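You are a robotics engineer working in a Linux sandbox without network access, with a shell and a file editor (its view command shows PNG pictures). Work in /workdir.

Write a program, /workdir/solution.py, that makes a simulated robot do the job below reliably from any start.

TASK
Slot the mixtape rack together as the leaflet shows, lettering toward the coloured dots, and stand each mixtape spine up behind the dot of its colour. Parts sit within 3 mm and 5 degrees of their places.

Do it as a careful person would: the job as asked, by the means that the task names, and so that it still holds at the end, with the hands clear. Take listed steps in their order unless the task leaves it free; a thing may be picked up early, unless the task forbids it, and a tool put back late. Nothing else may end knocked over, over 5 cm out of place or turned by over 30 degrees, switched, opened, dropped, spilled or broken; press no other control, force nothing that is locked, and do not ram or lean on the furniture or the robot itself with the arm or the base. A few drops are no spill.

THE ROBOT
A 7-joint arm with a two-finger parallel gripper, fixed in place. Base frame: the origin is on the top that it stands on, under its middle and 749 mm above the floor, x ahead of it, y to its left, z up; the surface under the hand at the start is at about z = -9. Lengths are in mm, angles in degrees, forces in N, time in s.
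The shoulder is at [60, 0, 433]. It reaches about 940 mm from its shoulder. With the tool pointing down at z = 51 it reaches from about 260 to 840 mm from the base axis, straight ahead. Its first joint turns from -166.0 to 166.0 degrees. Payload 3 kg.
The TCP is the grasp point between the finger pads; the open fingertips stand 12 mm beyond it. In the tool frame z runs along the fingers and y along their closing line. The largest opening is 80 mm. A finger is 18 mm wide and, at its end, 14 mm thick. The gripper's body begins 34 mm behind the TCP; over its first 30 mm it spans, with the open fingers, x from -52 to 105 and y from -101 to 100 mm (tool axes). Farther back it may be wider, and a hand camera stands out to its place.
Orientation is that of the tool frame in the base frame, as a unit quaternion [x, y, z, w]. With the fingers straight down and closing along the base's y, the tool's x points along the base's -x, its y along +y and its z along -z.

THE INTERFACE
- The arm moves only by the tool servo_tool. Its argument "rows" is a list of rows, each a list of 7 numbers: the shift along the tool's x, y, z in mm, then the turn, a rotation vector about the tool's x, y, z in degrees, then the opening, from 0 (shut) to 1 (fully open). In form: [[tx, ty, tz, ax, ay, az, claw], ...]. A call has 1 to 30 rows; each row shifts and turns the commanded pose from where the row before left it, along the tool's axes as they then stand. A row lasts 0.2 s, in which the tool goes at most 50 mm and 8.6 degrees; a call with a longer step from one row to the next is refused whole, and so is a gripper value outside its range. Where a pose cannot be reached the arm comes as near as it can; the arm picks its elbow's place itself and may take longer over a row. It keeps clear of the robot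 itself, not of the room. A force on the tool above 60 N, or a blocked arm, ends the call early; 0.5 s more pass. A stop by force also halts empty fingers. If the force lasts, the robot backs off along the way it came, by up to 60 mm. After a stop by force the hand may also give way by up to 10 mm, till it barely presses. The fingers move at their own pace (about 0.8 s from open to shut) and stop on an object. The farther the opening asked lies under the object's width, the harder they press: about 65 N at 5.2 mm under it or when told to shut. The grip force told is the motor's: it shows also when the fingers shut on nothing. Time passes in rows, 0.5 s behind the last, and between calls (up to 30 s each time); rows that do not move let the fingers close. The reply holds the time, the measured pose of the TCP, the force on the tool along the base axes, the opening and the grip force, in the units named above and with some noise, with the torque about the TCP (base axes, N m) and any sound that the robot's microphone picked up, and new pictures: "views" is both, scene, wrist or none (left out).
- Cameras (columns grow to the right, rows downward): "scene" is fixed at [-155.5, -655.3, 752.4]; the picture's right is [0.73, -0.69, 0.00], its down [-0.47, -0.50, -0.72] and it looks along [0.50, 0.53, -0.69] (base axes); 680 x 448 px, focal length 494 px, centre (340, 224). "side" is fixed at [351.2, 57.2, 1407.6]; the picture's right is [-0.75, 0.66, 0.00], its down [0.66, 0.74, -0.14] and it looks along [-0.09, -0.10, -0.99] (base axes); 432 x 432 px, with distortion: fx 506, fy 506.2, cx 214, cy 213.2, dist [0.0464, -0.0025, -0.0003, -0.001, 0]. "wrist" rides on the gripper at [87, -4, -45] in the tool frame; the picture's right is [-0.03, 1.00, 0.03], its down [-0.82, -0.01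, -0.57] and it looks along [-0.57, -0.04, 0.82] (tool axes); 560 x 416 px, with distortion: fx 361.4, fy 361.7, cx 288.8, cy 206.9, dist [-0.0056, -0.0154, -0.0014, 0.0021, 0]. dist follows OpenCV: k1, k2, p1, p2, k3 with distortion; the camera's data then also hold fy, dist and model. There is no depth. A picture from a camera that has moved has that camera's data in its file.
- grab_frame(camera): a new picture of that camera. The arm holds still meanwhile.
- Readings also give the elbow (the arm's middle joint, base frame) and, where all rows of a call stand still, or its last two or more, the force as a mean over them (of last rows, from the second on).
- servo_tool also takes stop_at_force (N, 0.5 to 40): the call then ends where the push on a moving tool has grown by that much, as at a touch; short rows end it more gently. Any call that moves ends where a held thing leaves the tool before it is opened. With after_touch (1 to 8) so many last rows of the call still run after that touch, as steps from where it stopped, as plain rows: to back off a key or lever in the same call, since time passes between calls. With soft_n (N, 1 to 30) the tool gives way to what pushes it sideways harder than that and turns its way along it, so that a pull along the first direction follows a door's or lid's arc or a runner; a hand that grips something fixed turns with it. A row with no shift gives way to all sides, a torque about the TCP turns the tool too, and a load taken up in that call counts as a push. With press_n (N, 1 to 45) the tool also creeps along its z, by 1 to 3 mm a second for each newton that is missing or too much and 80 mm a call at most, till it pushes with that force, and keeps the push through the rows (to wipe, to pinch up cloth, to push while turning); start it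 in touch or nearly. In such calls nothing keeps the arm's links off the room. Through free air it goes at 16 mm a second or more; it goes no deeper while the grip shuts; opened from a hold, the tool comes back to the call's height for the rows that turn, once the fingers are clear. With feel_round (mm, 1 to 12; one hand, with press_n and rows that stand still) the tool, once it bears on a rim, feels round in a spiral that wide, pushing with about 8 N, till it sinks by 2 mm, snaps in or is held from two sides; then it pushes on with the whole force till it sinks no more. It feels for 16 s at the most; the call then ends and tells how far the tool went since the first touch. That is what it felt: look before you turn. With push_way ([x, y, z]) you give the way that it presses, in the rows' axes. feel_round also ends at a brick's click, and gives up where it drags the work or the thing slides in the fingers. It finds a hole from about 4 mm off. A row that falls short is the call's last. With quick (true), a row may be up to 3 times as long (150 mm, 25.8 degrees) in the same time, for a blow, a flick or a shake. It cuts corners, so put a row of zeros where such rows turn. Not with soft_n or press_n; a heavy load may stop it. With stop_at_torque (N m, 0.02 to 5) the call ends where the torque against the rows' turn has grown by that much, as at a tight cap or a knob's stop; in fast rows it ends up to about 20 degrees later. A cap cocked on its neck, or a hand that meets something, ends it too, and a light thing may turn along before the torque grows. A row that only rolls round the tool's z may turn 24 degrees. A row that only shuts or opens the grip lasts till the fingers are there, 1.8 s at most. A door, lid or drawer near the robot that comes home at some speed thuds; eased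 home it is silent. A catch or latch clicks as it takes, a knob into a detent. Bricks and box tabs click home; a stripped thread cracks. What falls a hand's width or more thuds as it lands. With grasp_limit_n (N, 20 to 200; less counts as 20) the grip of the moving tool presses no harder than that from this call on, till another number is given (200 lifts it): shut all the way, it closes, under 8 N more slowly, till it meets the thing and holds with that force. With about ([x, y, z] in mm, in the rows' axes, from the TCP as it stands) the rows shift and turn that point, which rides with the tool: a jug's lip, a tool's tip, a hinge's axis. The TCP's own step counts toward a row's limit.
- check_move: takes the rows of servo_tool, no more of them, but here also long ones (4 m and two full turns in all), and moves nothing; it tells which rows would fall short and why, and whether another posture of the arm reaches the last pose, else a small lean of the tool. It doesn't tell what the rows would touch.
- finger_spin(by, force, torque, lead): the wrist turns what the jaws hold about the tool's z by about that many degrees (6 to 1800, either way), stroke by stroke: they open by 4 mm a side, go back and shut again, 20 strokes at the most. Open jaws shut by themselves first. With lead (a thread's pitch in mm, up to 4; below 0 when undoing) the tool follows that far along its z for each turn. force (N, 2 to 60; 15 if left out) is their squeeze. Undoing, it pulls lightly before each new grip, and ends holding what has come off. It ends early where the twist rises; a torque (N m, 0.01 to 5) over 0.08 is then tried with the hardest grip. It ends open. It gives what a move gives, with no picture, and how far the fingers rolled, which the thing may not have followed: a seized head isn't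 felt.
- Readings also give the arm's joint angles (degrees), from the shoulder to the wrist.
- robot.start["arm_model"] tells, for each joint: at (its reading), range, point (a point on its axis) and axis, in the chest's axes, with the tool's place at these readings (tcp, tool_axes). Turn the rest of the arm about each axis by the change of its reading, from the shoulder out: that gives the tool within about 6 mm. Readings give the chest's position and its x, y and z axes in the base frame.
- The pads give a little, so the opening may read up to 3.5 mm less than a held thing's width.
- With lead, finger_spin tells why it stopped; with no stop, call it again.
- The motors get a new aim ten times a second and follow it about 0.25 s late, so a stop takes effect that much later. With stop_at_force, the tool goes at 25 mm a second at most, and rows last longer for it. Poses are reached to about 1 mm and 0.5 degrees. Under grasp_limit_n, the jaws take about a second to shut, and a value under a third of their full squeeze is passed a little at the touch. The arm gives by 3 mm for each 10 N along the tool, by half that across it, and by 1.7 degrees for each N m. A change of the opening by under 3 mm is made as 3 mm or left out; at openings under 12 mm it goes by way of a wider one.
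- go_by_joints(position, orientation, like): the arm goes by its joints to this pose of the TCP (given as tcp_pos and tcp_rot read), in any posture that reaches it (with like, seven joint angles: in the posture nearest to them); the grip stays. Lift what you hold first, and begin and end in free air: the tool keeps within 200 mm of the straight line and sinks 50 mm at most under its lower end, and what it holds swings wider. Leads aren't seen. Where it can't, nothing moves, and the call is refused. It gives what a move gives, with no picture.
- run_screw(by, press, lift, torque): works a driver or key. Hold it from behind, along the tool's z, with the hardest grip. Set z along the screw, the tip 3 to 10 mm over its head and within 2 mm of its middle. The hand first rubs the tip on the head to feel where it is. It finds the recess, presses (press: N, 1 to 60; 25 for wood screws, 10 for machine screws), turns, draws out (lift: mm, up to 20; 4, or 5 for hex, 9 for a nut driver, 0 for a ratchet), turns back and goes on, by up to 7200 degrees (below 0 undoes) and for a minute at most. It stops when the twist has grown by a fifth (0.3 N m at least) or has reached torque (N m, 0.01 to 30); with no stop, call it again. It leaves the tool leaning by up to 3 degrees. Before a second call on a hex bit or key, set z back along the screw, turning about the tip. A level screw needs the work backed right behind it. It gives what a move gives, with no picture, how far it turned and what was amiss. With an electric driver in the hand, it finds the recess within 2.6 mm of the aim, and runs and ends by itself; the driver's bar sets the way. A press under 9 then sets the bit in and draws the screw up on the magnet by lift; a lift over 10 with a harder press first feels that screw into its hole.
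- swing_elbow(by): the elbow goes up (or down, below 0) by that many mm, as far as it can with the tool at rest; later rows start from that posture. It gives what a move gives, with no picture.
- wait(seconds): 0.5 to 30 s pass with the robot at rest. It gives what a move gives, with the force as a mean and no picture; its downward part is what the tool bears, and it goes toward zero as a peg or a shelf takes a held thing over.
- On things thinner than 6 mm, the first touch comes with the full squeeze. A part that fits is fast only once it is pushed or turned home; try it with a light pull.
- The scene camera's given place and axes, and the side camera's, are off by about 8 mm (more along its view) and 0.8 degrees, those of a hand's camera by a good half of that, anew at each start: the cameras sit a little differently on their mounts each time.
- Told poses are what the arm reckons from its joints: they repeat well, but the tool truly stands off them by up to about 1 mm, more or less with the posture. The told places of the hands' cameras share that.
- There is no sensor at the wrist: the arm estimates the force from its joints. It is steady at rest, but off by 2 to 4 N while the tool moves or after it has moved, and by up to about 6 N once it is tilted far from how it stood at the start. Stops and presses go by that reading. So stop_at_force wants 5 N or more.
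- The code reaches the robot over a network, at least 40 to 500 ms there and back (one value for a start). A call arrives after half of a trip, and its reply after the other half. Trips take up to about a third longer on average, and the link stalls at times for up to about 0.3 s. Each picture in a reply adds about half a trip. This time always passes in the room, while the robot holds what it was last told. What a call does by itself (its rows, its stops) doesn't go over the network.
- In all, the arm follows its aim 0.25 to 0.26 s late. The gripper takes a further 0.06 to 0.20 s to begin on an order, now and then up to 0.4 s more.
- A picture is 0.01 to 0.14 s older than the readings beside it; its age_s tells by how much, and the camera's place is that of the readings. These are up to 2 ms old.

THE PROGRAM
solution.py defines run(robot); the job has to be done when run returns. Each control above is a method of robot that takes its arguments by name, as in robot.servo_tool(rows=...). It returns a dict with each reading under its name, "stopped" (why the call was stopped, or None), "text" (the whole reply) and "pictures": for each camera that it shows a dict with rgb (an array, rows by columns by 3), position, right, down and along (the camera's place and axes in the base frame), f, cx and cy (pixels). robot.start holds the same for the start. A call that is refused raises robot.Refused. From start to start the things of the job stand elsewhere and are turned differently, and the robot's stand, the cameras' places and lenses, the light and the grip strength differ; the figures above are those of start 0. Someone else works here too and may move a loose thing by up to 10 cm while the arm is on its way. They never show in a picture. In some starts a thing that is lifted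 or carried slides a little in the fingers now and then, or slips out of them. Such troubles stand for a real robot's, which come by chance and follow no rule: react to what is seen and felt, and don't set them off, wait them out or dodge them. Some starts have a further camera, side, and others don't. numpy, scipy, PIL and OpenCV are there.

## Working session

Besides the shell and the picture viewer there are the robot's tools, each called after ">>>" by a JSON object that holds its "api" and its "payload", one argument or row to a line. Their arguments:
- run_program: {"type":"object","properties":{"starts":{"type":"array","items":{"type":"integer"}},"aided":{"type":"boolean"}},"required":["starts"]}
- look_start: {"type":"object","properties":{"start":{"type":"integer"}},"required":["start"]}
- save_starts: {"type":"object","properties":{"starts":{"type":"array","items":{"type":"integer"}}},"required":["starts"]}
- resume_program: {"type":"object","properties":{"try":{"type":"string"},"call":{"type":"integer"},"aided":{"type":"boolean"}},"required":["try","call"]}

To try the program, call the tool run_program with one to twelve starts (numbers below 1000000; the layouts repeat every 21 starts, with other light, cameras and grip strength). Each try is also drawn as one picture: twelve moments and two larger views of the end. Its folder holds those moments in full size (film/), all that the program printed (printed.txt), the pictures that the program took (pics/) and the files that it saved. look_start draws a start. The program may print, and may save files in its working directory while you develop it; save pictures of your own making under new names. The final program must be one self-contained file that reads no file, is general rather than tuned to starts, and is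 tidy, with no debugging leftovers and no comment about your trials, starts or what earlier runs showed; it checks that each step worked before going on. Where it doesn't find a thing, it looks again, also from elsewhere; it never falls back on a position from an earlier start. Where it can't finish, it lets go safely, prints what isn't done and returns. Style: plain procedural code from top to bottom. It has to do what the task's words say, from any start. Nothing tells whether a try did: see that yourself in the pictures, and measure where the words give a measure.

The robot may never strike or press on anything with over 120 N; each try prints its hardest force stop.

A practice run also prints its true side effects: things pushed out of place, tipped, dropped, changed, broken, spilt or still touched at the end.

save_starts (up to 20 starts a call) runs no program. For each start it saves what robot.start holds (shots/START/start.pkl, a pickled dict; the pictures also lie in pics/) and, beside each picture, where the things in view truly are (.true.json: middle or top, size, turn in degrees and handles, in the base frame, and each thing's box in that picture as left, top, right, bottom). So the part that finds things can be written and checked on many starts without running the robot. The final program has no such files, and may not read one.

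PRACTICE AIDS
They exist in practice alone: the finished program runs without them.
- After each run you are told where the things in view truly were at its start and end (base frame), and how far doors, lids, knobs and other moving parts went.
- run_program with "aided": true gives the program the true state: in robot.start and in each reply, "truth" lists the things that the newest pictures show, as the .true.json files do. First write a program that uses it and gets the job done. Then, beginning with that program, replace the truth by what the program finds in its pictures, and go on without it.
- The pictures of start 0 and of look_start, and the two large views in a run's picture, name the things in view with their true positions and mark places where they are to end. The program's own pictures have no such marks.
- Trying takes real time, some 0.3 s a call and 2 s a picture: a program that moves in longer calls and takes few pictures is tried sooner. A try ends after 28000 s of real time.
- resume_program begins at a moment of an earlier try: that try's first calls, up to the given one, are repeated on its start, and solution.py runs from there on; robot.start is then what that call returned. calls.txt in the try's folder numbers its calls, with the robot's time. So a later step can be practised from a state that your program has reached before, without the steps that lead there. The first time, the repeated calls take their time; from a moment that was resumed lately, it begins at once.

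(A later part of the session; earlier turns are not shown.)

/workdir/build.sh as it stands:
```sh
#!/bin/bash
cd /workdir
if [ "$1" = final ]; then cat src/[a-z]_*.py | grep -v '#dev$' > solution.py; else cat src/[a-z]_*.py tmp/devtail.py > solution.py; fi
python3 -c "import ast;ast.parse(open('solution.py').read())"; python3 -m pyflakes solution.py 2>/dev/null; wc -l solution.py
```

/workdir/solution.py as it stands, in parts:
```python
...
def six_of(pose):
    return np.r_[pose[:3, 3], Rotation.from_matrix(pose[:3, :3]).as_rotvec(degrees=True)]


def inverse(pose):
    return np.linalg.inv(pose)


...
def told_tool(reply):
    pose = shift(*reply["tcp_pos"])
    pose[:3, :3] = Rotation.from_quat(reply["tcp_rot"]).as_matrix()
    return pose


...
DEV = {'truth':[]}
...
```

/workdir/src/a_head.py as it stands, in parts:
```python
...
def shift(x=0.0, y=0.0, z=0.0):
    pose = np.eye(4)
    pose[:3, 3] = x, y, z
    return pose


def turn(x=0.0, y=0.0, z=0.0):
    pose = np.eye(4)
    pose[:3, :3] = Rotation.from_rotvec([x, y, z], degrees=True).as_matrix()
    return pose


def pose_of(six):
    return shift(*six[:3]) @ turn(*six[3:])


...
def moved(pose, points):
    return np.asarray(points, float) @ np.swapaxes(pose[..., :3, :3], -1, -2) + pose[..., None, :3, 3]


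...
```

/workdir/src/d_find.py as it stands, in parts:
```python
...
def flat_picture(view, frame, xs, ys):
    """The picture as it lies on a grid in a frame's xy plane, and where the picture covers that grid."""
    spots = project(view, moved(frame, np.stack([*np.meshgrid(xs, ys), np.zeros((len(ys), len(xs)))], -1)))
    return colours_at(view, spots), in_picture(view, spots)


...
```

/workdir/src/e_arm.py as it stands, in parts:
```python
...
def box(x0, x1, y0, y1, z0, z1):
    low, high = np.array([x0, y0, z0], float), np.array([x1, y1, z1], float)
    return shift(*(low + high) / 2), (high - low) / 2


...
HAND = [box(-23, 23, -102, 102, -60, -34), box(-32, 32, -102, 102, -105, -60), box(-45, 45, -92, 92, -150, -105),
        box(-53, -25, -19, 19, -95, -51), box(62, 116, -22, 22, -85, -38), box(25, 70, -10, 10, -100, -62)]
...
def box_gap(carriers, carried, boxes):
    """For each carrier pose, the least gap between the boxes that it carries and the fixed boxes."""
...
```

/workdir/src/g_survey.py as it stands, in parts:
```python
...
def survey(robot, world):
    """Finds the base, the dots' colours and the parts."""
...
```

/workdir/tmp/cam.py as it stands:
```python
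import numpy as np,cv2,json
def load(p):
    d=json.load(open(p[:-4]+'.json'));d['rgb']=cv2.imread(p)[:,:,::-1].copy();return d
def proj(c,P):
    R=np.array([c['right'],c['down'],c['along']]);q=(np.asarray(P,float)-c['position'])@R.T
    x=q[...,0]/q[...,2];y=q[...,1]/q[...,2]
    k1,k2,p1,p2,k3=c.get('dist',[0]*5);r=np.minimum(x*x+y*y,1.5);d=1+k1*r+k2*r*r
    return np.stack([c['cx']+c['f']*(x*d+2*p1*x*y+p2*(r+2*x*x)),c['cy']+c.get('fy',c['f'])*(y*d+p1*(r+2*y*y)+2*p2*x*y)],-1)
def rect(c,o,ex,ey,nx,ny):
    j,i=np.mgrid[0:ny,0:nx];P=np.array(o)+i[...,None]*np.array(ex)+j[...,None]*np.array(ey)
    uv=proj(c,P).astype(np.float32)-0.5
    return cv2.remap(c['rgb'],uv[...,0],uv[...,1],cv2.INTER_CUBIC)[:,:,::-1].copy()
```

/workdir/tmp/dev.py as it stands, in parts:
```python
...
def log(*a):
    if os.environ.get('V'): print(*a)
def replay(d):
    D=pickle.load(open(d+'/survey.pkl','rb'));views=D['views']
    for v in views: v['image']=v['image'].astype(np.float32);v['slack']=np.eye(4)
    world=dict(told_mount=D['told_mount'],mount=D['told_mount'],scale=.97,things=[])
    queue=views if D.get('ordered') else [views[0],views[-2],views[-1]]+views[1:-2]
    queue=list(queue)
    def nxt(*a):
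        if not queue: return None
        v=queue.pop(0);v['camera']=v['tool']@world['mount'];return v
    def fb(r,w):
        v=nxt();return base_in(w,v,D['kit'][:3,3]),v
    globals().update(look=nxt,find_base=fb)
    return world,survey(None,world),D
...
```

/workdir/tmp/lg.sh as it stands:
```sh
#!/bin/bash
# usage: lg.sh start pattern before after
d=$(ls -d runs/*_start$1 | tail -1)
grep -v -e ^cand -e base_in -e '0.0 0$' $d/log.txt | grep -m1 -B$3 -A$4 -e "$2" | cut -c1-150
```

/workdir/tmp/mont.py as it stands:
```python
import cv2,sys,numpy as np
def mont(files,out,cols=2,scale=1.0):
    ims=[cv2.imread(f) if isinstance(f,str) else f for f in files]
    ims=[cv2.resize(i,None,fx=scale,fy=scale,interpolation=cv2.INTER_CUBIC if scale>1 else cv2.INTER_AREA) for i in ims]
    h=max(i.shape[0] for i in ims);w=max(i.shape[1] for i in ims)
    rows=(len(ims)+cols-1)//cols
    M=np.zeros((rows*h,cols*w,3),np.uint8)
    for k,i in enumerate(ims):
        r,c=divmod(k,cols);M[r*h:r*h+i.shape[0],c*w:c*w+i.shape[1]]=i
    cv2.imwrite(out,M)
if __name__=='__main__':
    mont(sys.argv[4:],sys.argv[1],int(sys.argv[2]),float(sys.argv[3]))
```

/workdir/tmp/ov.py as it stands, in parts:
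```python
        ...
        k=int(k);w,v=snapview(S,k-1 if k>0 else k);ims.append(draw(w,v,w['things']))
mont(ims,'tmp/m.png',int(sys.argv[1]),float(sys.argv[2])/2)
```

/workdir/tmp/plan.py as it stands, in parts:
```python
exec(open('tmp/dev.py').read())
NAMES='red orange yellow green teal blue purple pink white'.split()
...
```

```bash
cd /workdir && grep felt runs/024_*/log.txt | cut -c10-; tmp/lg.sh 42 "seen standing" 45 0 | grep -v "^ snap"; echo ------; grep -n -e "^take" -e misfit -e "  end" -e pressed -e felt -e FINAL runs/024_start59/log.txt | sed -n '28,100p'
```

```text
start42/log.txt:  felt [inf 3.5 3.6]
start44/log.txt:  felt [inf 0.8 0.9]
start45/log.txt:  felt [inf -0.3 -0.2]
start45/log.txt:  felt [inf -0.5 -0.5]
start48/log.txt:  felt [inf 6.9 6.6]
start48/log.txt:  felt [inf -0.9 -1.3]
start48/log.txt:  felt [inf -0.5 -0.6]
start48/log.txt:  felt [inf -0.7 -0.6]
start48/log.txt:  felt [inf -0.7 -0.9]
start50/log.txt:  felt [inf -0.2 -0.3]
start53/log.txt:  felt [inf -0.1 -0.5]
start55/log.txt:  felt [inf 0.5 0.4]
start56/log.txt:  felt [inf -0.8 -0.8]
start57/log.txt:  felt [inf 0.2 0.5]
start59/log.txt:  felt [inf 2.6 2.5]
start59/log.txt:  felt [inf -3.0 -2.9]
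start60/log.txt:  felt [inf -0.2 -0.1]
start62/log.txt:  felt [inf -0.1 -0.3]
  end [0.3 -0.3 0.4 -0.2 0.3 0.1] STOP [-1.0, 1.0, 2.0]
  refit base  [-0.7 -0.0 -0.7 0.1 0.2 -0.0] 0.77 247
  refit tape  [1.7 0.4 0.0 -0.2 -0.0 -0.2] 1.0 11
  misfit [1.7 0.5 0.0 1.7 0.2 0.0]
  refit base  [-0.5 0.5 -0.4 0.2 -0.1 -0.1] 0.85 821
  refit tape  [1.9 0.8 0.2 0.1 -0.7 -0.2] 0.95 57
  misfit [1.9 1.0 -0.4 1.8 0.7 0.9]
take tape [-7.0 0.0 60.6 0.0 170.0 0.0] 0 1 8 4.4
  refit tape  [0.3 -0.7 0.6 0.1 -0.1 0.1] 0.95 28
  width 16.0 15.8 [-1.9, -1.9, 2.2]
  lifted [-1.3, -0.3, 0.5] 16.0 None
  refit tape held [1.0 -0.0 0.2 0.1 0.2 0.0] 0.99 22
  true [-0.8 -0.0 0.1] 0 0.354
  refit base  [0.4 -0.2 -0.2 -0.4 -0.1 0.3] 0.86 256
  refit tape held [-0.1 -0.0 0.1 -0.0 0.1 -0.1] 0.98 15
  true [-0.2 0.0 -0.0] 0 0.354
  end [-0.4 0.2 0.4 0.2 -0.1 -0.2] STOP [-1.5, -0.3, 2.9]
  refit base  [-0.4 -0.1 -0.1 -0.1 0.1 0.1] 0.8 228
  refit tape  [-1.2 0.0 0.1 0.0 -0.0 0.1] 1.0 12
  misfit [-1.2 -0.1 0.1 -1.2 0.1 0.2]
take tape [21.0 0.0 60.6 -0.0 -170.0 -0.0] 0 0 8 8.5
  refit tape  [-0.4 -0.6 0.6 -0.0 0.1 0.1] 0.99 19
  width 16.0 15.8 [-1.8, 0.0, 3.0]
  lifted [-3.0, 0.4, 2.9] 16.0 None
  refit tape held [0.2 -0.1 0.1 -0.1 0.0 -0.1] 0.92 19
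  true [-0.3 0.3 -0.3] 0 0.354
  refit base  [-0.2 -0.3 -0.2 -0.0 0.1 -0.5] 0.83 421
  refit tape held [-0.0 -0.1 0.1 -0.1 -0.0 -0.0] 0.96 19
  true [0.3 0.1 -0.6] 0 0.354
  end [0.1 -0.3 -3.3 -0.1 -0.4 0.3] STOP [-2.4, -2.9, 2.6]
  pressed 15 [-0.2 -0.3 -3.3 -0.2 -0.5 0.1] STOP [-2.2, -1.1, 3.2]
  refit base  [0.1 0.2 0.1 0.2 -0.0 -0.0] 0.81 386
  refit tape  [0.8 0.3 0.2 -0.0 -0.1 -0.1] 0.9 19
  misfit [0.8 0.4 0.1 0.8 0.2 0.3]
TROUBLE the mixtape for dot 2 it isn't seen standing anywhere [323.8 -110.6 154.7 -15.7 -168.8 -0.9]
------
211:  end [-0.1 -0.2 -3.3 -0.2 -0.1 -0.0] STOP [0.7, 1.0, 2.1]
212:  pressed 15 [-0.2 -0.2 -3.3 -0.1 -0.3 -0.0] STOP [1.2, 0.3, 0.9]
217:  misfit [1.2 0.2 3.4 1.2 0.0 3.4]
222:  misfit [1.9 -0.5 2.0 1.9 0.6 4.6]
223:  felt [inf -3.0 -2.9]
228:  misfit [-0.2 -0.2 0.9 -0.2 -0.2 -0.4]
229:take tape [-21.0 0.0 61.5 179.3 -0.0 15.7] 0 1 8 7.6
241:  end [0.6 0.4 -3.9 0.0 -0.1 0.4] STOP [-0.5, 2.0, -1.5]
242:  pressed 15 [0.6 0.5 -3.8 -0.1 -0.2 -0.1] STOP [-0.8, 0.4, 1.4]
250:  end [0.5 0.4 -4.0 -0.2 -0.5 -0.0] STOP [-0.2, 1.6, 1.6]
251:  pressed 15 [0.4 0.4 -3.9 0.0 -0.5 0.3] STOP [-0.9, 1.6, 2.7]
259:  end [0.1 0.4 -4.1 -0.2 -0.2 -0.0] STOP [-0.6, 1.8, 2.0]
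260:  pressed 15 [0.1 0.4 -4.1 0.0 -0.1 0.1] STOP [-1.2, 2.2, 2.0]
268:  end [0.1 0.6 -4.0 0.0 0.1 -0.1] STOP [-0.8, 2.2, 2.9]
269:  pressed 15 [0.1 0.6 -3.7 0.1 -0.1 -0.1] STOP [-0.8, 2.6, 1.8]
277:  end [6.8 -0.0 -41.7 -0.1 0.4 -0.1] STOP [0.9, 1.3, 0.7]
285:  end [-0.1 0.6 0.5 0.2 0.1 0.1] None [-2.9, 2.7, 10.8]
289:  misfit [-1.0 -0.6 -0.0 -1.0 -0.8 -0.0]
290:take tape [7.0 0.0 61.5 -179.3 0.0 15.7] 0 0 8 4.6
302:  end [0.6 -0.1 0.5 -0.2 -0.2 -0.3] None [-1.2, 0.3, 7.5]
307:  misfit [0.2 -0.1 0.0 0.2 0.7 0.0]
308:take tape [14.0 0.0 61.5 0.0 180.0 0.0] 0 0 8 3.1
320:  end [-0.4 0.2 0.9 -0.2 0.1 -0.2] None [-2.7, 6.6, 11.6]
325:  misfit [0.2 0.4 0.2 0.2 0.4 -0.8]
326:take tape [21.0 0.0 61.5 -0.0 -170.0 -0.0] 0 0 8 9.2
338:  end [0.4 0.4 -2.5 -0.1 0.2 0.0] STOP [1.2, 1.8, 0.3]
339:  pressed 15 [-0.1 0.1 -2.1 -0.4 -0.0 0.0] STOP [0.8, 1.3, 0.9]
343:  misfit [0.5 0.7 2.7 0.5 0.2 2.8]
348:  misfit [0.4 -0.5 0.5 0.4 -0.5 0.8]
349:take tape [-14.0 0.0 61.5 0.0 170.0 0.0] 0 1 8 8.2
362:  end [-0.8 -0.3 -2.9 0.4 -0.2 0.1] STOP [-0.6, 2.6, -2.5]
363:  pressed 15 [0.4 -0.9 1.7 -0.1 0.1 0.1] STOP [-1.2, 3.2, 3.0]
368:  misfit [-0.9 -0.5 -0.0 -0.9 -1.3 -0.0]
369:take tape [14.0 0.0 61.5 -179.3 0.0 15.7] 0 0 8 5.2
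381:  end [0.1 -0.2 0.5 0.0 -0.3 -0.1] None [-1.0, 0.6, 6.9]
386:  misfit [-1.6 0.3 0.1 -1.6 0.3 0.1]
391:  misfit [1.5 0.0 0.3 1.5 -0.4 0.1]
392:take tape [14.0 0.0 61.5 -179.3 0.0 15.7] 0 0 8 6.0
404:  end [-0.2 -0.2 0.7 0.2 0.1 0.1] None [-0.2, 3.3, 9.8]
409:  misfit [-0.6 0.3 0.3 -0.6 -0.2 0.2]
410:take tape [-7.0 0.0 61.5 -180.0 0.0 0.0] 0 1 8 1.8
423:  end [-0.7 -0.2 0.4 -0.3 0.1 -0.0] STOP [-0.6, 1.6, 1.8]
428:  misfit [-0.3 -0.2 -0.3 -0.3 -0.6 0.1]
448:FINAL [0.6 1.2 4.1 3.0 3.1 3.6 0.7 3.3 0.4 0.6 2.7 0.8 1.0 1.8 0.7]
452:  misfit [0.1 2.0 -1.7 0.1 0.7 -1.3]
457:  misfit [0.1 0.7 -1.0 0.1 0.7 -1.6]
461:  misfit [-0.1 -0.3 -0.3 -0.1 -0.2 -0.5]
465:  misfit [0.7 0.4 -0.4 -0.6 0.6 19.7]
470:  misfit [0.2 0.7 -1.2 0.2 1.1 -0.5]
474:  misfit [-0.4 0.1 -0.9 -0.4 0.0 -2.3]
479:  misfit [-0.2 -0.3 -0.3 -0.2 -0.1 -0.9]
484:  misfit [-0.5 -0.3 0.8 -0.5 0.2 -0.5]
485:take tape [-7.0 0.0 61.5 -180.0 0.0 0.0] 0 1 8 3.4
508:take tape [0.0 0.0 61.5 -180.0 0.0 0.0] 0 1 8 3.3
531:take tape [7.0 0.0 61.5 -180.0 0.0 0.0] 0 1 8 3.5
555:take tape [-14.0 0.0 61.5 -180.0 0.0 0.0] 0 1 8 4.0
578:take tape [21.0 0.0 61.5 179.3 -0.0 15.7] 0 1 8 5.2
```

View /workdir/runs/024_start42/film.png

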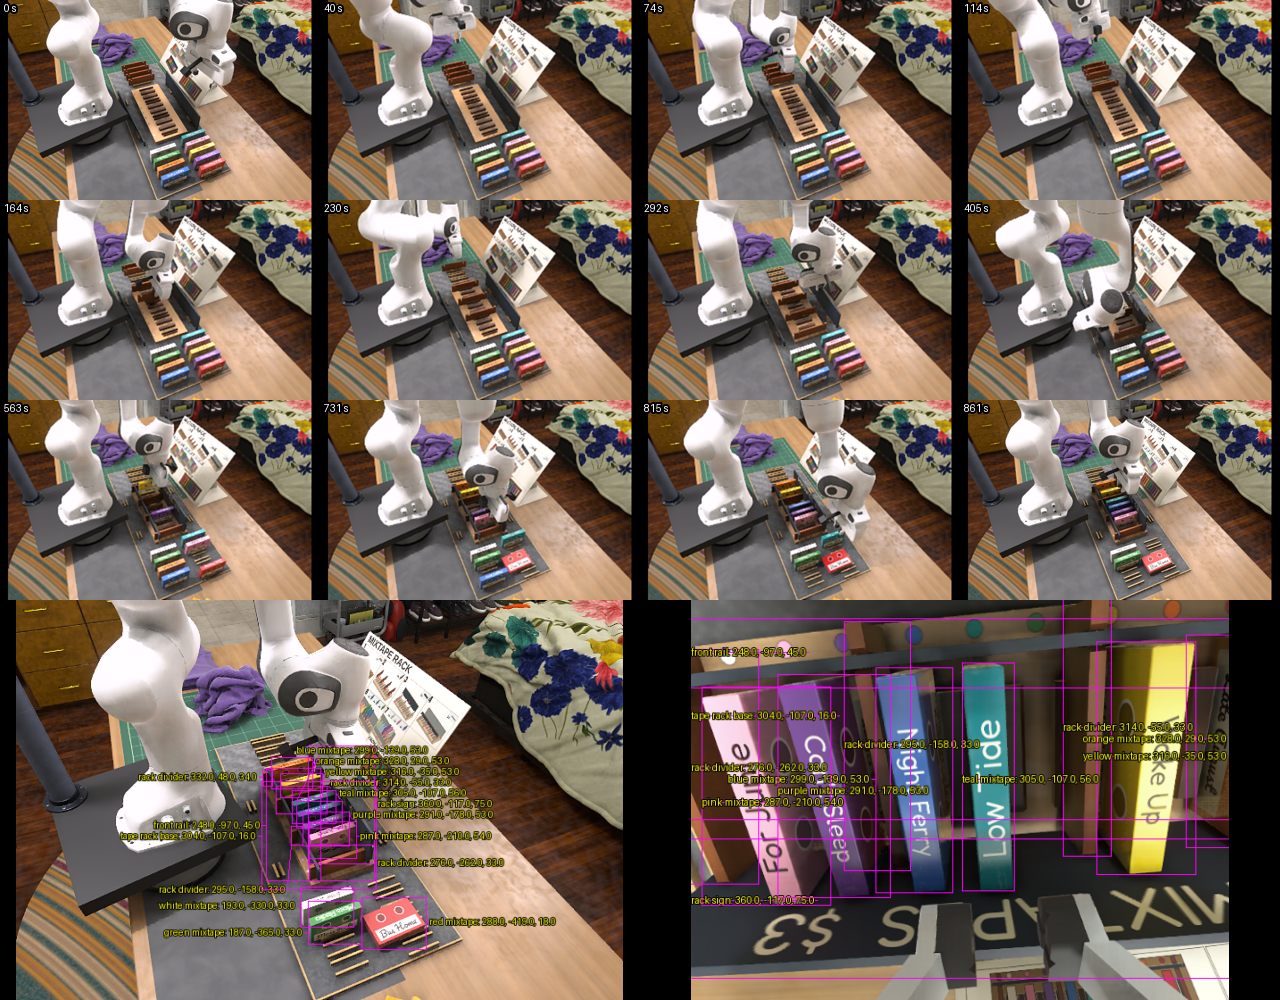

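```bash
cd /workdir && grep "^dots" runs/024_*/log.txt | cut -c10- | awk '{printf "%s %s %s%s | ", $1,$2,$3,$4}' | sed 's/.log.txt:dots//g'; echo; tmp/lg.sh 42 "hold it" 8 0; tmp/lg.sh 59 "get round" 7 0; tmp/lg.sh 62 "refused a move" 12 8;  grep -A3 "^take rail" runs/024_start{42,59}/log.txt | cut -c10-; grep -B3 -m1 "end \[0.6 0.4 -3.9" runs/024_start59/log.txt | head -3; grep -B5 -m1 "end \[0.6 0.4 -3.9" runs/024_start59/log.txt | grep snap; head -3 runs/024_start59/calls.txt | cut -c1-250; cat shots/*/pics/*.true.json | grep -o '"tilt": [0-9]*' | sort | uniq -c | sort -rn | head -5
```

```text
start42 0.422 (0,1) | start44 0.356 (0,1) | start45 0.115 (7,8) | start45 0.115 (7,8) | start45 0.115 (7,8) | start45 0.372 (1,2) | start48 0.387 (0,1) | start50 0.412 (1,2) | start53 0.422 (0,1) | start55 0.375 (1,2) | start56 0.387 (1,2) | start57 0.349 (0,1) | start59 0.412 (1,2) | start60 0.387 (0,1) | start62 0.28 (1,2) | 
  misfit [-0.8 0.5 0.4 -0.8 0.3 0.4]
 snap 35 t 338.9
 snap 36 t 344.0
  refit rail  [0.1 0.2 -0.2 0.7 -0.0 0.0] 0.81 182
take rail [-105.0 0.0 27.8 173.9 -0.0 46.6] 0 1 8 17.6
 snap 37 t 352.7
  refit rail  [-0.0 -0.6 -0.0 -1.3 -0.0 -0.0] 1.0 38
  width 18.2 5.6 [-1.9, -0.6, 1.8]
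TROUBLE the front rail the fingers don't hold it [167.0 -175.7 27.8 -117.6 -104.5 -31.4]
  misfit [0.8 -0.2 0.1 0.8 0.5 -0.1]
 snap 33 t 341.2
 snap 34 t 346.4
  refit rail  [0.3 -0.3 0.1 0.4 0.0 0.0] 0.9 181
take rail [-90.0 0.0 28.2 173.9 -0.0 46.6] 0 1 8 11.9
 snap 35 t 353.7
  refit rail  [-0.0 -0.1 -0.0 -0.9 -0.0 0.1] 0.92 32
TROUBLE the front rail the fingers did not get round it [167.3 -190.9 32.7 -117.0 -105.1 -31.4]
 snap 70 t 969.8
  refit tape held [-0.0 0.0 -0.0 0.0 -0.0 0.0] 1.0 9
  true [0.6 -0.3 0.5] 0 0.774
  end [0.0 0.6 0.1 -0.2 -0.1 -0.0] STOP [1.8, 1.3, 1.2]
 snap 71 t 991.0
  refit base  [-0.0 -0.2 0.3 0.0 -0.0 -0.0] 0.84 247
  refit tape  [0.1 0.3 -0.0 -0.2 -0.0 0.0] 1.0 14
  misfit [0.1 0.3 -0.0 0.1 0.4 -0.0]
take tape [-28.0 0.0 62.2 -180.0 0.0 0.0] 0 1 5 30.8
  refused [-30.5 3.3 8.5 169.5 -116.1 -14.6 -48.2] [-32.5 13.4 5.4 169.5 -151.7 3.3 -56.0] it found no way there; nothing moved
  refused [-33.1 8.2 8.1 169.7 -133.3 -5.6 -53.2] [-32.5 13.4 5.4 169.5 -151.7 3.3 -56.0] it found no way there; nothing moved
  refused [-33.8 10.6 7.0 170.0 -140.7 -1.0 -57.6] [-32.5 13.4 5.4 169.5 -151.7 3.3 -56.0] it found no way there; nothing moved
TROUBLE the mixtape for dot 5 the arm refused a move (it found no way there; nothing moved) [218.4 -8.2 140.4 -177.3 13.5 0.9]
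  !! 1010.3 {'stopped in row 17': "the arm was blocked (arm near the robot's body); the commanded pose is now the measured one"} [221.8, 1.3, 141.5]
  refused [27.9 11.6 -39.7 169.1 -136.6 -3.8 -18.8] [12.9 -28.4 -17.8 166.6 -12.9 46.7 -179.0] it found no way there; nothing moved
 snap 72 t 1018.3
 snap 73 t 1024.9
 snap 74 t 1032.8
  refit base  [-0.5 0.5 -0.3 -0.1 0.1 -0.1] 0.86 563
  refit tape  [-0.2 -0.1 -0.3 0.2 0.0 -1.0] 0.98 92
  refit sign  [0.0 -0.1 0.5 -0.0 0.2 0.1] 0.95 85
start42/log.txt:take rail [-105.0 0.0 27.8 173.9 -0.0 46.6] 0 1 8 17.6
start42/log.txt- snap 37 t 352.7
start42/log.txt-  refit rail  [-0.0 -0.6 -0.0 -1.3 -0.0 -0.0] 1.0 38
start42/log.txt-  width 18.2 5.6 [-1.9, -0.6, 1.8]

start42/log.txt:take rail [-105.0 0.0 27.8 173.9 -0.0 46.6] 0 1 8 17.5
start42/log.txt- snap 43 t 405.1
start42/log.txt-  refit rail  [-0.0 -0.2 -0.0 -1.2 0.0 -0.1] 0.99 38
start42/log.txt-  width 5.2 5.6 [-2.3, -1.0, 6.6]

start59/log.txt:take rail [-90.0 0.0 28.2 173.9 -0.0 46.6] 0 1 8 11.9
start59/log.txt- snap 35 t 353.7
start59/log.txt-  refit rail  [-0.0 -0.1 -0.0 -0.9 -0.0 0.1] 0.92 32
start59/log.txt-TROUBLE the front rail the fingers did not get round it [167.3 -190.9 32.7 -117.0 -105.1 -31.4]

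start59/log.txt:take rail [-75.0 0.0 28.2 173.9 -0.0 46.6] 0 1 8 13.4
start59/log.txt- snap 41 t 404.2
start59/log.txt-  refit rail  [0.0 0.1 -0.1 -0.7 -0.0 0.0] 0.89 40
start59/log.txt-  width 5.7 5.7 [1.2, 1.7, 3.8]
 snap 56 t 595.4
  refit tape held [0.1 0.0 -0.2 -0.1 0.2 -0.0] 0.97 21
  true [-0.4 -0.8 0.3] 0 0.494
 snap 56 t 595.4
1 1.0 s servo_tool
2 1.1 s grab_frame
3 1.9 s grab_frame
   1002 "tilt": 0
```

```bash
cd /workdir && cat > tmp/t7.py <<'EOF'
exec(open('tmp/dev.py').read())
ims=[]
for d in ('024_start56','024_start55'):
    D=pickle.load(open('runs/'+d+'/survey.pkl','rb'));w=D['world'];acc=[]
    for v in D['views']:
        v['image']=v['image'].astype(np.float32)
        c,m=flat_picture(v,w['kit']@turn(z=90),np.arange(-560,560.)*w['scale'],np.arange(-250,250.)*w['scale']);c[~m]=np.nan;acc.append(c)
    im=np.nan_to_num(np.nanmedian(acc,0));im=np.ascontiguousarray(np.uint8(255*(im/255)**.7)[:,:,::-1])
    for x in range(-500,501,100): cv2.line(im,(x+560,0),(x+560,12),(0,0,255));cv2.putText(im,str(x),(x+545,25),0,.4,(0,0,255))
    for y in range(-200,201,50): cv2.line(im,(0,y+250),(12,y+250),(0,0,255));cv2.putText(im,str(-y),(14,y+254),0,.4,(0,0,255))
    ims.append(im);print(w['scale'])
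cv2.imwrite('tmp/m.png',np.vstack(ims))
EOF
python3 tmp/t7.py 2>/dev/null; awk '$2>594 && $2<625' runs/024_start59/calls.txt
```

```text
0.9810411512496371
0.9394476955505404
280 595.4 s servo_tool
281 595.5 s grab_frame
282 597.8 s servo_tool
283 604.4 s servo_tool
284 606.9 s servo_tool
285 608.5 s servo_tool
286 610.5 s servo_tool
287 615.9 s servo_tool
288 617.1 s go_by_joints
289 617.2 s grab_frame
290 621.2 s servo_tool
291 621.3 s grab_frame
292 623.6 s servo_tool
```

View /workdir/tmp/m.png

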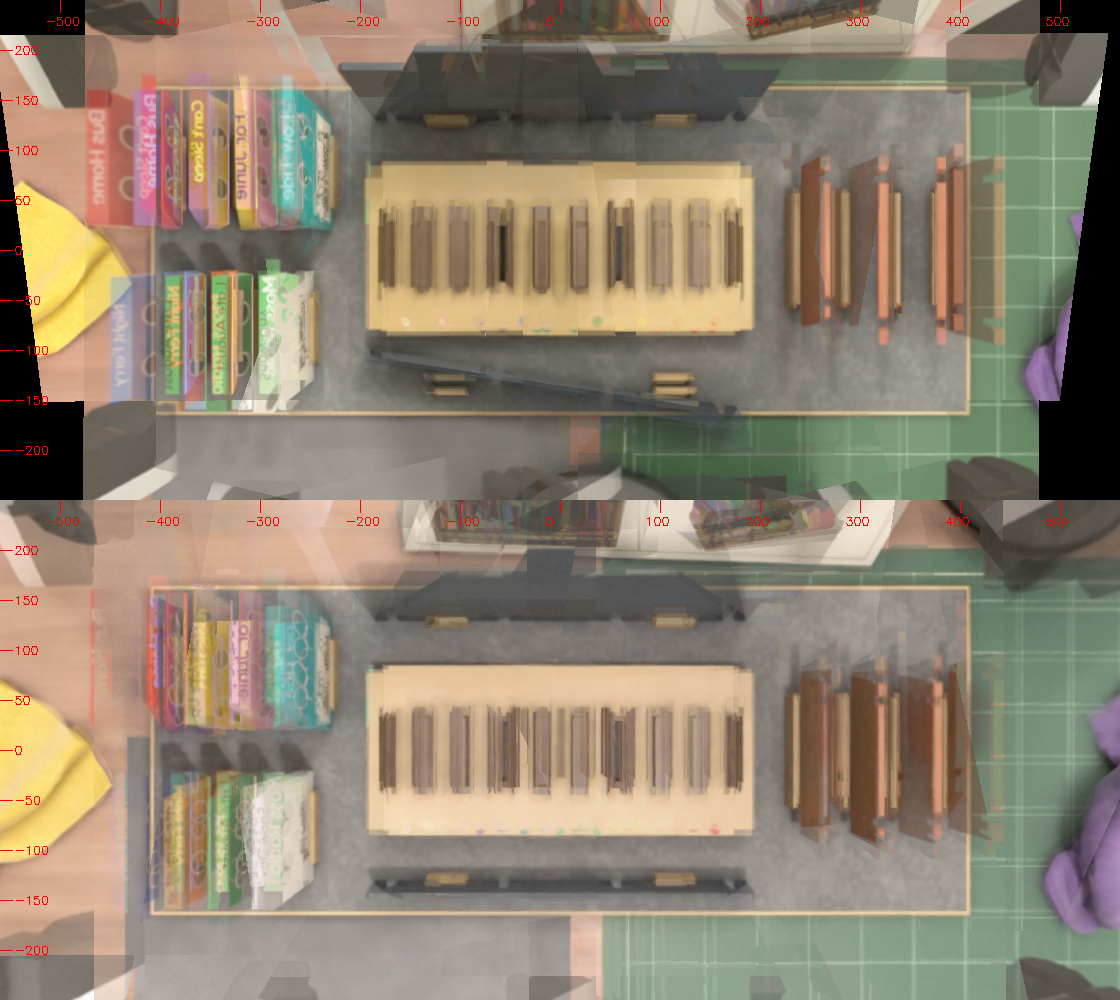

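```bash
cd /workdir && ./build.sh && cat >> solution.py <<'EOF'
def run(robot):
    world={"opening":0}
    note0=_note
    note0(world,robot.start,told_tool(robot.start));DEV['robot']=robot
    t0=world['tool'];print(six_of(t0),robot.start['force'])
    down=t0[:3,:3].T@[0,0,-1]
    for k in range(2):
        rows=[]
        for y,a in ((.4,.6),(-.8,0),(0,-1.2),(.8,0),(-.4,.6)):
            rows+=[[0,y/2,0,*(down*a/2).tolist(),0]]*2
        r=robot.servo_tool(rows=rows,press_n=10,push_way=down.tolist())
        print(r['text'][:700]);print(six_of(inverse(t0)@told_tool(r)))
EOF
```

```text
1530 solution.py
```

>>> {"api": "resume_program", "payload": {
  "try": "024_start59",
  "call": 286,
  "aided": true
}}

```text
start 59: the program ran to its end; ended at 616 s after 2 calls; force stops 1, the hardest at 60 N; side effects: wj rack sign is still touched; wj mix pink is still touched; picture: runs/025_start59/film.png
truly, at the start (base frame, mm): rack divider middle [341.0, 243.0, 33.0], turned 174.0 degrees; rack divider middle [336.0, 198.0, 33.0], turned 174.0 degrees; rack divider middle [331.0, 152.0, 33.0], turned 174.0 degrees; rack divider middle [326.0, 107.0, 33.0], turned 174.0 degrees; front rail middle [178.0, -101.0, 21.0], turned 84.0 degrees; rack sign middle [427.0, -128.0, 52.0], turned 84.0 degrees; red mixtape middle [334.0, -489.0, 38.0], turned 174.0 degrees; orange mixtape middle [198.0, -420.0, 38.0], turned 174.0 degrees; yellow mixtape middle [342.0, -418.0, 38.0], turned 174.0 degrees; green mixtape middle [195.0, -383.0, 38.0], turned 174.0 degrees; teal mixtape middle [349.0, -346.0, 38.0], turned 174.0 degrees; blue mixtape middle [194.0, -456.0, 38.0], turned 174.0 degrees; purple mixtape middle [338.0, -454.0, 38.0], turned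 174.0 degrees; pink mixtape middle [346.0, -382.0, 38.0], turned 174.0 degrees; white mixtape middle [206.0, -348.0, 38.0], turned 174.0 degrees; mixtape rack leaflet middle [583.0, -80.0, 130.0], turned -96.0 degrees
truly, at the end (base frame, mm): rack divider middle [285.0, -275.0, 38.0], turned -6.0 degrees; rack divider middle [297.0, -169.0, 38.0], turned 174.0 degrees; rack divider middle [308.0, -63.0, 38.0], turned 174.0 degrees; rack divider middle [320.0, 43.0, 38.0], turned 174.0 degrees; front rail middle [245.0, -110.0, 50.0], turned 84.0 degrees; rack sign middle [360.0, -122.0, 80.0], turned -96.0 degrees; red mixtape middle [334.0, -490.0, 38.0], turned 174.0 degrees; orange mixtape middle [198.0, -420.0, 38.0], turned 174.0 degrees; yellow mixtape middle [311.0, -43.0, 59.0], turned 174.0 degrees; green mixtape middle [195.0, -384.0, 38.0], turned 174.0 degrees; teal mixtape middle [349.0, -346.0, 38.0], turned 174.0 degrees; blue mixtape middle [194.0, -456.0, 38.0], turned 174.0 degrees; purple mixtape middle [338.0, -454.0, 38.0], turned 174.0 degrees; pink mixtape middle [291.0, -222.0, 62.0], turned 174.0 degrees; white mixtape middle [206.0, -348.0, 38.0], turned 174.0 degrees; tape rack base middle [302.0, -115.0, 20.0], turned -96.0 degrees
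[ 312.         -224.           89.           -9.06759814 -170.23132361
   -1.1976073 ] [-0.8, 0.4, 1.4]
time_s: 613.0
tcp_pos: [312.1, -224.1, 88.9]
tcp_rot: [0.052, 0.995, 0.006, -0.084]
force: [-1.5, 2.2, 8.0]
wrist_torque: [-0.02, -0.3, -0.11]
gripper_width: 16.1
gripper_force: 64.9
joint angles: [-34.7, 23.4, -7.5, 156.7, -17.7, 8.5, -18.0]
elbow: [219.0, -122.9, 691.1]
joints allow a turn about the tool's z of: [200.0, -230.0]
chest position: [-0.0, 0.1, 433.0]
chest axes: [[1.0, 0.0, 0.0001], [0.0, 1.0, 0.0], [-0.0001, 0.0, 1.0]]
stops so far: 1, the hardest at 60 N
[-0.12508812 -0.08927595  0.07989222  0.1296295   0.10876958 -0.10372652]
time_s: 615.6
tcp_pos: [312.2, -224.2, 88.8]
tcp_rot: [0.051, 0.995, 0.005, -0.085]
force: [-3.0, 1.2, 10.3]
wrist_torque: [0.17, -0.27, -0.11]
gripper_width: 16.1
gripper_force: 65.2
joint angles: [-34.6, 23.4, -7.5, 156.7, -17.8, 8.6, -18.0]
elbow: [219.0, -122.9, 691.1]
joints allow a turn about the tool's z of: [200.0, -230.0]
chest position: [-0.0, 0.1, 433.0]
chest axes: [[1.0, 0.0, 0.0001], [0.0, 1.0, -0.0001], [-0.0001, 0.0001, 1.0]]
stops so far: 1, the hardest at 60 N
[-0.25017624 -0.17855191  0.15978443  0.25925225  0.2175335  -0.20744765]
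```

```bash
cd /workdir && cat > tmp/t8.py <<'EOF'
exec(open('tmp/dev.py').read())
import re
def arr(l): return np.array(re.search(r'\[([^\]]*)\]',l).group(1).split(),float)
R=[]
for d in sorted(glob.glob('runs/02[24]_*')):
    s=pickle.load(open(d+'/survey.pkl','rb'))['world']['scale'];cur=None
    for l in open(d+'/log.txt'):
        if l.startswith('take'): cur=l.split()[1];G=pose_of(arr(l));n=int(l.split()[-3]);first=True
        if cur=='tape' and l.startswith('  end') and first:
            first=False;e=pose_of(arr(l));T=shift(z=21*s)@turn(z=180*n)@G@e
            left=(G[:3,:3]@e[:3,3])[2]
            P=moved(inverse(T),np.array([[58.1,0,129.7],[64.1,0,129.7]])*s)[:,[0,2]]
            g=box_gap([T],HAND,[box(58.1*s,64.1*s,-500,500,0,129.7*s)])[0]
            R.append((round(g,1),round(left,1),d[5:],P.ravel().round(1)))
R.sort(key=lambda r:r[0])
for r in R[:26]: print(*r)
print([r[:2] for r in R[26:] if r[1]>1.2])
EOF
python3 tmp/t8.py | sed 's/np.float64//g'
```

```text
2.2 -0.0 024_start45 [ 25.4 -54.9  30.9 -56.9]
2.7 3.3 024_start42 [-26.2 -43.  -31.7 -44. ]
2.7 0.4 024_start48 [ 31.  -56.3  36.4 -58.3]
2.7 -0.4 024_start50 [ 31.4 -56.8  36.8 -58.8]
2.9 2.0 024_start60 [-26.3 -44.7 -31.9 -45.6]
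3.4 0.2 024_start44 [ 26.4 -48.1  32.1 -49.1]
3.4 3.2 024_start59 [-26.4 -43.7 -32.  -44.7]
3.4 3.9 024_start59 [-27.1 -43.1 -32.7 -44.1]
3.7 2.5 024_start59 [-26.7 -44.7 -32.3 -45.7]
4.4 0.8 024_start60 [ 30.7 -54.7  36.  -56.7]
4.7 0.9 024_start60 [ 31.4 -54.7  36.7 -56.6]
4.8 -0.3 024_start56 [-28.2 -43.2 -34.1 -43.2]
5.8 -0.0 024_start45 [-29.  -42.9 -34.9 -42.9]
6.2 6.8 022_start26 [-29.4 -36.3 -35.3 -36.3]
6.2 -0.0 024_start57 [-59.2 -67.2 -64.8 -69.2]
6.5 -0.3 024_start44 [-29.6 -43.  -35.4 -42.9]
7.3 0.0 024_start62 [ 48.9 -42.2  54.7 -42.2]
7.7 -0.1 024_start57 [-36.7 -43.3 -42.6 -43.3]
8.1 -0.8 022_start22 [-55.8 -42.9 -61.5 -42.9]
8.2 -0.6 022_start22 [-55.3 -42.7 -61.  -42.7]
8.2 -0.9 024_start59 [-40.7 -42.7 -46.4 -42.8]
8.3 -0.1 024_start62 [-41.4 -42.7 -47.2 -42.7]
8.4 -0.4 022_start22 [-55.1 -42.5 -60.8 -42.5]
8.4 -0.3 024_start50 [-34.8 -42.5 -40.5 -42.5]
8.5 -0.1 022_start27 [-49.9 -42.5 -55.7 -42.5]
8.5 -0.3 024_start48 [-56.3 -42.5 -62.1 -42.4]
[((9.9), (1.3)), ((10.8), (3.0)), ((11.2), (1.3)), ((11.5), (4.4)), ((11.5), (1.3)), ((11.6), (1.4)), ((12.2), (3.2)), ((12.3), (3.4)), ((12.3), (3.2)), ((13.6), (1.5)), ((14.2), (6.3)), ((21.5), (1.8)), ((64.1), (1.4))]
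```

```bash
cd /workdir && cat >> tmp/t8.py <<'EOF'
print()
for r in R[26:]:
    if r[1]>1.2 or 9.5<r[0]<15: print(*r)
EOF
python3 tmp/t8.py | tail -n +29 | sort -k4 | awk '{print}' | head -70; grep -B12 -A6 "end.* -6.[38] " runs/022_start26/log.txt | head -24
```

```text
9.8 -0.5 024_start59 [ 33.  -49.   38.6 -50. ]
9.7 0.2 024_start48 [ 33.  -49.2  38.7 -50.2]
10.2 -0.1 024_start55 [ 33.2 -47.9  38.7 -48.8]
10.4 0.8 024_start42 [ 33.4 -47.   38.9 -47.9]
10.4 -0.7 024_start59 [ 33.6 -48.9  39.2 -49.9]
10.4 0.1 024_start50 [ 33.8 -48.6  39.5 -49.6]
10.1 0.8 024_start44 [ 33.8 -49.   39.6 -50. ]
10.8 3.0 024_start59 [ 34.  -45.5  39.6 -46.5]
10.6 0.2 022_start27 [ 34.  -49.1  39.7 -50.1]
10.4 0.3 024_start48 [ 34.3 -48.9  40.  -49.9]
11.0 0.9 024_start56 [ 34.6 -49.   40.4 -50. ]
10.3 0.0 024_start45 [ 34.6 -50.   40.4 -51.1]
10.9 0.2 024_start56 [ 35.1 -49.3  40.9 -50.3]
10.8 0.1 024_start56 [ 35.2 -49.5  41.1 -50.5]
10.8 0.5 024_start57 [ 35.2 -49.6  41.1 -50.6]
10.2 -0.5 024_start45 [ 35.2 -50.2  41.  -51.2]
12.2 3.2 022_start26 [ 35.5 -47.   41.4 -48.1]
11.6 1.1 024_start56 [ 35.6 -48.7  41.4 -49.7]
12.3 3.2 022_start26 [ 35.7 -46.9  41.5 -47.9]
12.3 3.4 022_start26 [ 35.9 -46.7  41.7 -47.7]
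13.1 0.5 022_start33 [ 39.2 -47.9  44.7 -48.9]
12.1 0.6 024_start60 [ 39.3 -48.8  44.9 -49.9]
12.6 0.9 024_start42 [ 39.4 -48.1  44.9 -49.1]
10.8 -0.6 024_start59 [ 39.4 -50.2  45.  -51.2]
11.4 -0.3 024_start42 [ 39.9 -49.4  45.4 -50.4]
12.6 0.5 024_start55 [ 40.  -48.5  45.5 -49.4]
10.9 -0.8 022_start34 [ 40.2 -49.9  45.8 -50.9]
13.6 1.5 024_start42 [ 40.4 -47.4  46.  -48.4]
12.2 0.6 024_start60 [ 40.4 -48.8  46.  -49.8]
11.3 0.5 022_start27 [ 40.5 -49.7  46.2 -50.7]
10.7 0.0 024_start50 [ 40.8 -49.9  46.5 -50.9]
10.7 0.2 024_start48 [ 40.9 -50.3  46.7 -51.3]
10.9 -0.5 022_start28 [ 41.2 -50.   46.8 -51. ]
10.1 -0.2 024_start56 [ 41.6 -50.9  47.4 -51.9]
14.4 -0.3 024_start62 [ 41.7 -42.3  47.5 -42.3]
9.8 -0.0 024_start44 [ 41.7 -51.2  47.4 -52.2]
10.2 -0.2 024_start56 [ 41.8 -50.8  47.6 -51.8]
14.1 -0.6 024_start62 [ 41.9 -42.9  47.7 -42.9]
10.4 -0.2 024_start45 [ 42.  -50.7  47.8 -51.6]
9.9 0.4 024_start57 [ 42.1 -51.1  48.  -52.1]
13.9 1.2 022_start31 [ 42.2 -42.   48.1 -42. ]
13.8 0.4 022_start27 [ 42.4 -42.   48.2 -42. ]
13.8 0.5 022_start27 [ 42.4 -42.1  48.2 -42.1]
11.5 4.4 022_start26 [ 42.7 -46.9  48.5 -47.9]
10.2 -0.1 024_start56 [ 42.8 -50.8  48.6 -51.8]
12.1 1.0 022_start31 [ 44.  -42.2  49.9 -42.2]
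12.0 0.3 022_start31 [ 44.1 -42.5  49.9 -42.4]
11.4 0.7 022_start31 [ 44.6 -42.3  50.5 -42.3]
11.2 0.0 022_start25 [ 44.8 -43.4  50.8 -43.4]
11.0 -0.3 022_start25 [ 45.  -43.7  50.9 -43.7]
10.4 0.0 022_start25 [ 45.5 -43.3  51.5 -43.3]
21.5 1.8 022_start26 [ 75.3 -16.4  80.9 -14.4]
10.4 -0.4 022_start33 [ 80.6 -27.5  86.1 -26.5]
10.8 0.1 022_start33 [ 80.8 -27.1  86.3 -26.1]
9.7 -0.2 022_start34 [ 80.8 -28.3  86.4 -27.3]
9.8 -0.8 022_start34 [ 82.  -28.2  87.5 -27.2]
9.9 -0.2 024_start60 [ 82.1 -28.   87.7 -27. ]
9.9 -0.5 024_start50 [ 83.3 -28.1  89.  -27. ]
9.6 -0.4 024_start53 [ 83.8 -28.4  89.5 -27.3]
9.8 0.7 022_start28 [-41.9 -41.1 -47.6 -41.2]
14.2 6.3 022_start26 [-43.9 -36.8 -49.8 -36.7]
11.2 1.3 022_start33 [-47.9 -39.8 -53.5 -39.8]
9.7 0.4 024_start60 [-48.1 -41.2 -53.8 -41.2]
9.9 0.7 022_start28 [-48.5 -41.1 -54.3 -41.1]
9.7 0.1 022_start34 [-54.1 -41.3 -59.8 -41.3]
10.8 0.9 022_start33 [-54.6 -40.1 -60.2 -40.1]
10.1 0.3 024_start55 [-54.6 -40.8 -60.3 -40.8]
9.9 0.1 024_start55 [-54.6 -41.  -60.3 -41. ]
11.0 1.1 022_start33 [-54.7 -40.  -60.3 -40. ]
10.7 0.6 022_start33 [-54.9 -40.2 -60.5 -40.2]
take tape [-14.0 0.0 64.1 -180.0 0.0 0.0] 0 1 8 4.2
 snap 60 t 707.2
  refit tape  [-0.1 -1.1 0.2 -0.3 -0.2 -0.0] 0.99 28
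  width 16.4 16.7 [0.7, -0.8, 3.1]
  lifted [-1.4, -2.6, 0.8] 16.4 None
 snap 61 t 727.2
  refit tape held [-0.2 -0.2 -0.2 -0.4 0.2 -0.2] 0.93 21
  true [0.4 -0.3 -0.3] 1 -0.105
  refit base  [-0.1 0.2 -0.1 0.0 0.0 -0.1] 0.83 246
 snap 62 t 733.8
  refit tape held [0.0 0.0 0.2 -0.1 0.1 0.0] 1.0 21
  true [0.9 0.2 0.6] 0 -0.105
  end [0.4 0.1 -6.3 -0.1 -0.2 -0.0] STOP [1.1, -0.6, -2.4]
  pressed 15 [0.3 -0.3 -3.9 -0.4 -0.1 -0.0] STOP [-1.7, 1.9, 7.2]
 snap 63 t 751.5
  refit tape held [-0.1 -0.0 -0.3 -0.1 -0.1 -0.0] 0.96 21
  true [0.3 0.1 0.7] 0 -0.105
  refit base  [-0.1 -0.6 0.2 0.0 -0.0 -0.0] 0.82 249
 snap 64 t 758.0
  refit tape held [0.1 -0.0 0.3 0.0 0.1 0.0] 1.0 21
  true [-0.0 -0.2 -0.4] 0 -0.105
  end [0.5 0.1 -6.3 0.2 -0.0 -0.1] STOP [0.0, 0.3, -1.9]
  pressed 15 [1.7 0.2 0.5 0.2 -0.0 -0.1] STOP [-3.0, 1.8, 9.1]
 snap 65 t 776.2
```

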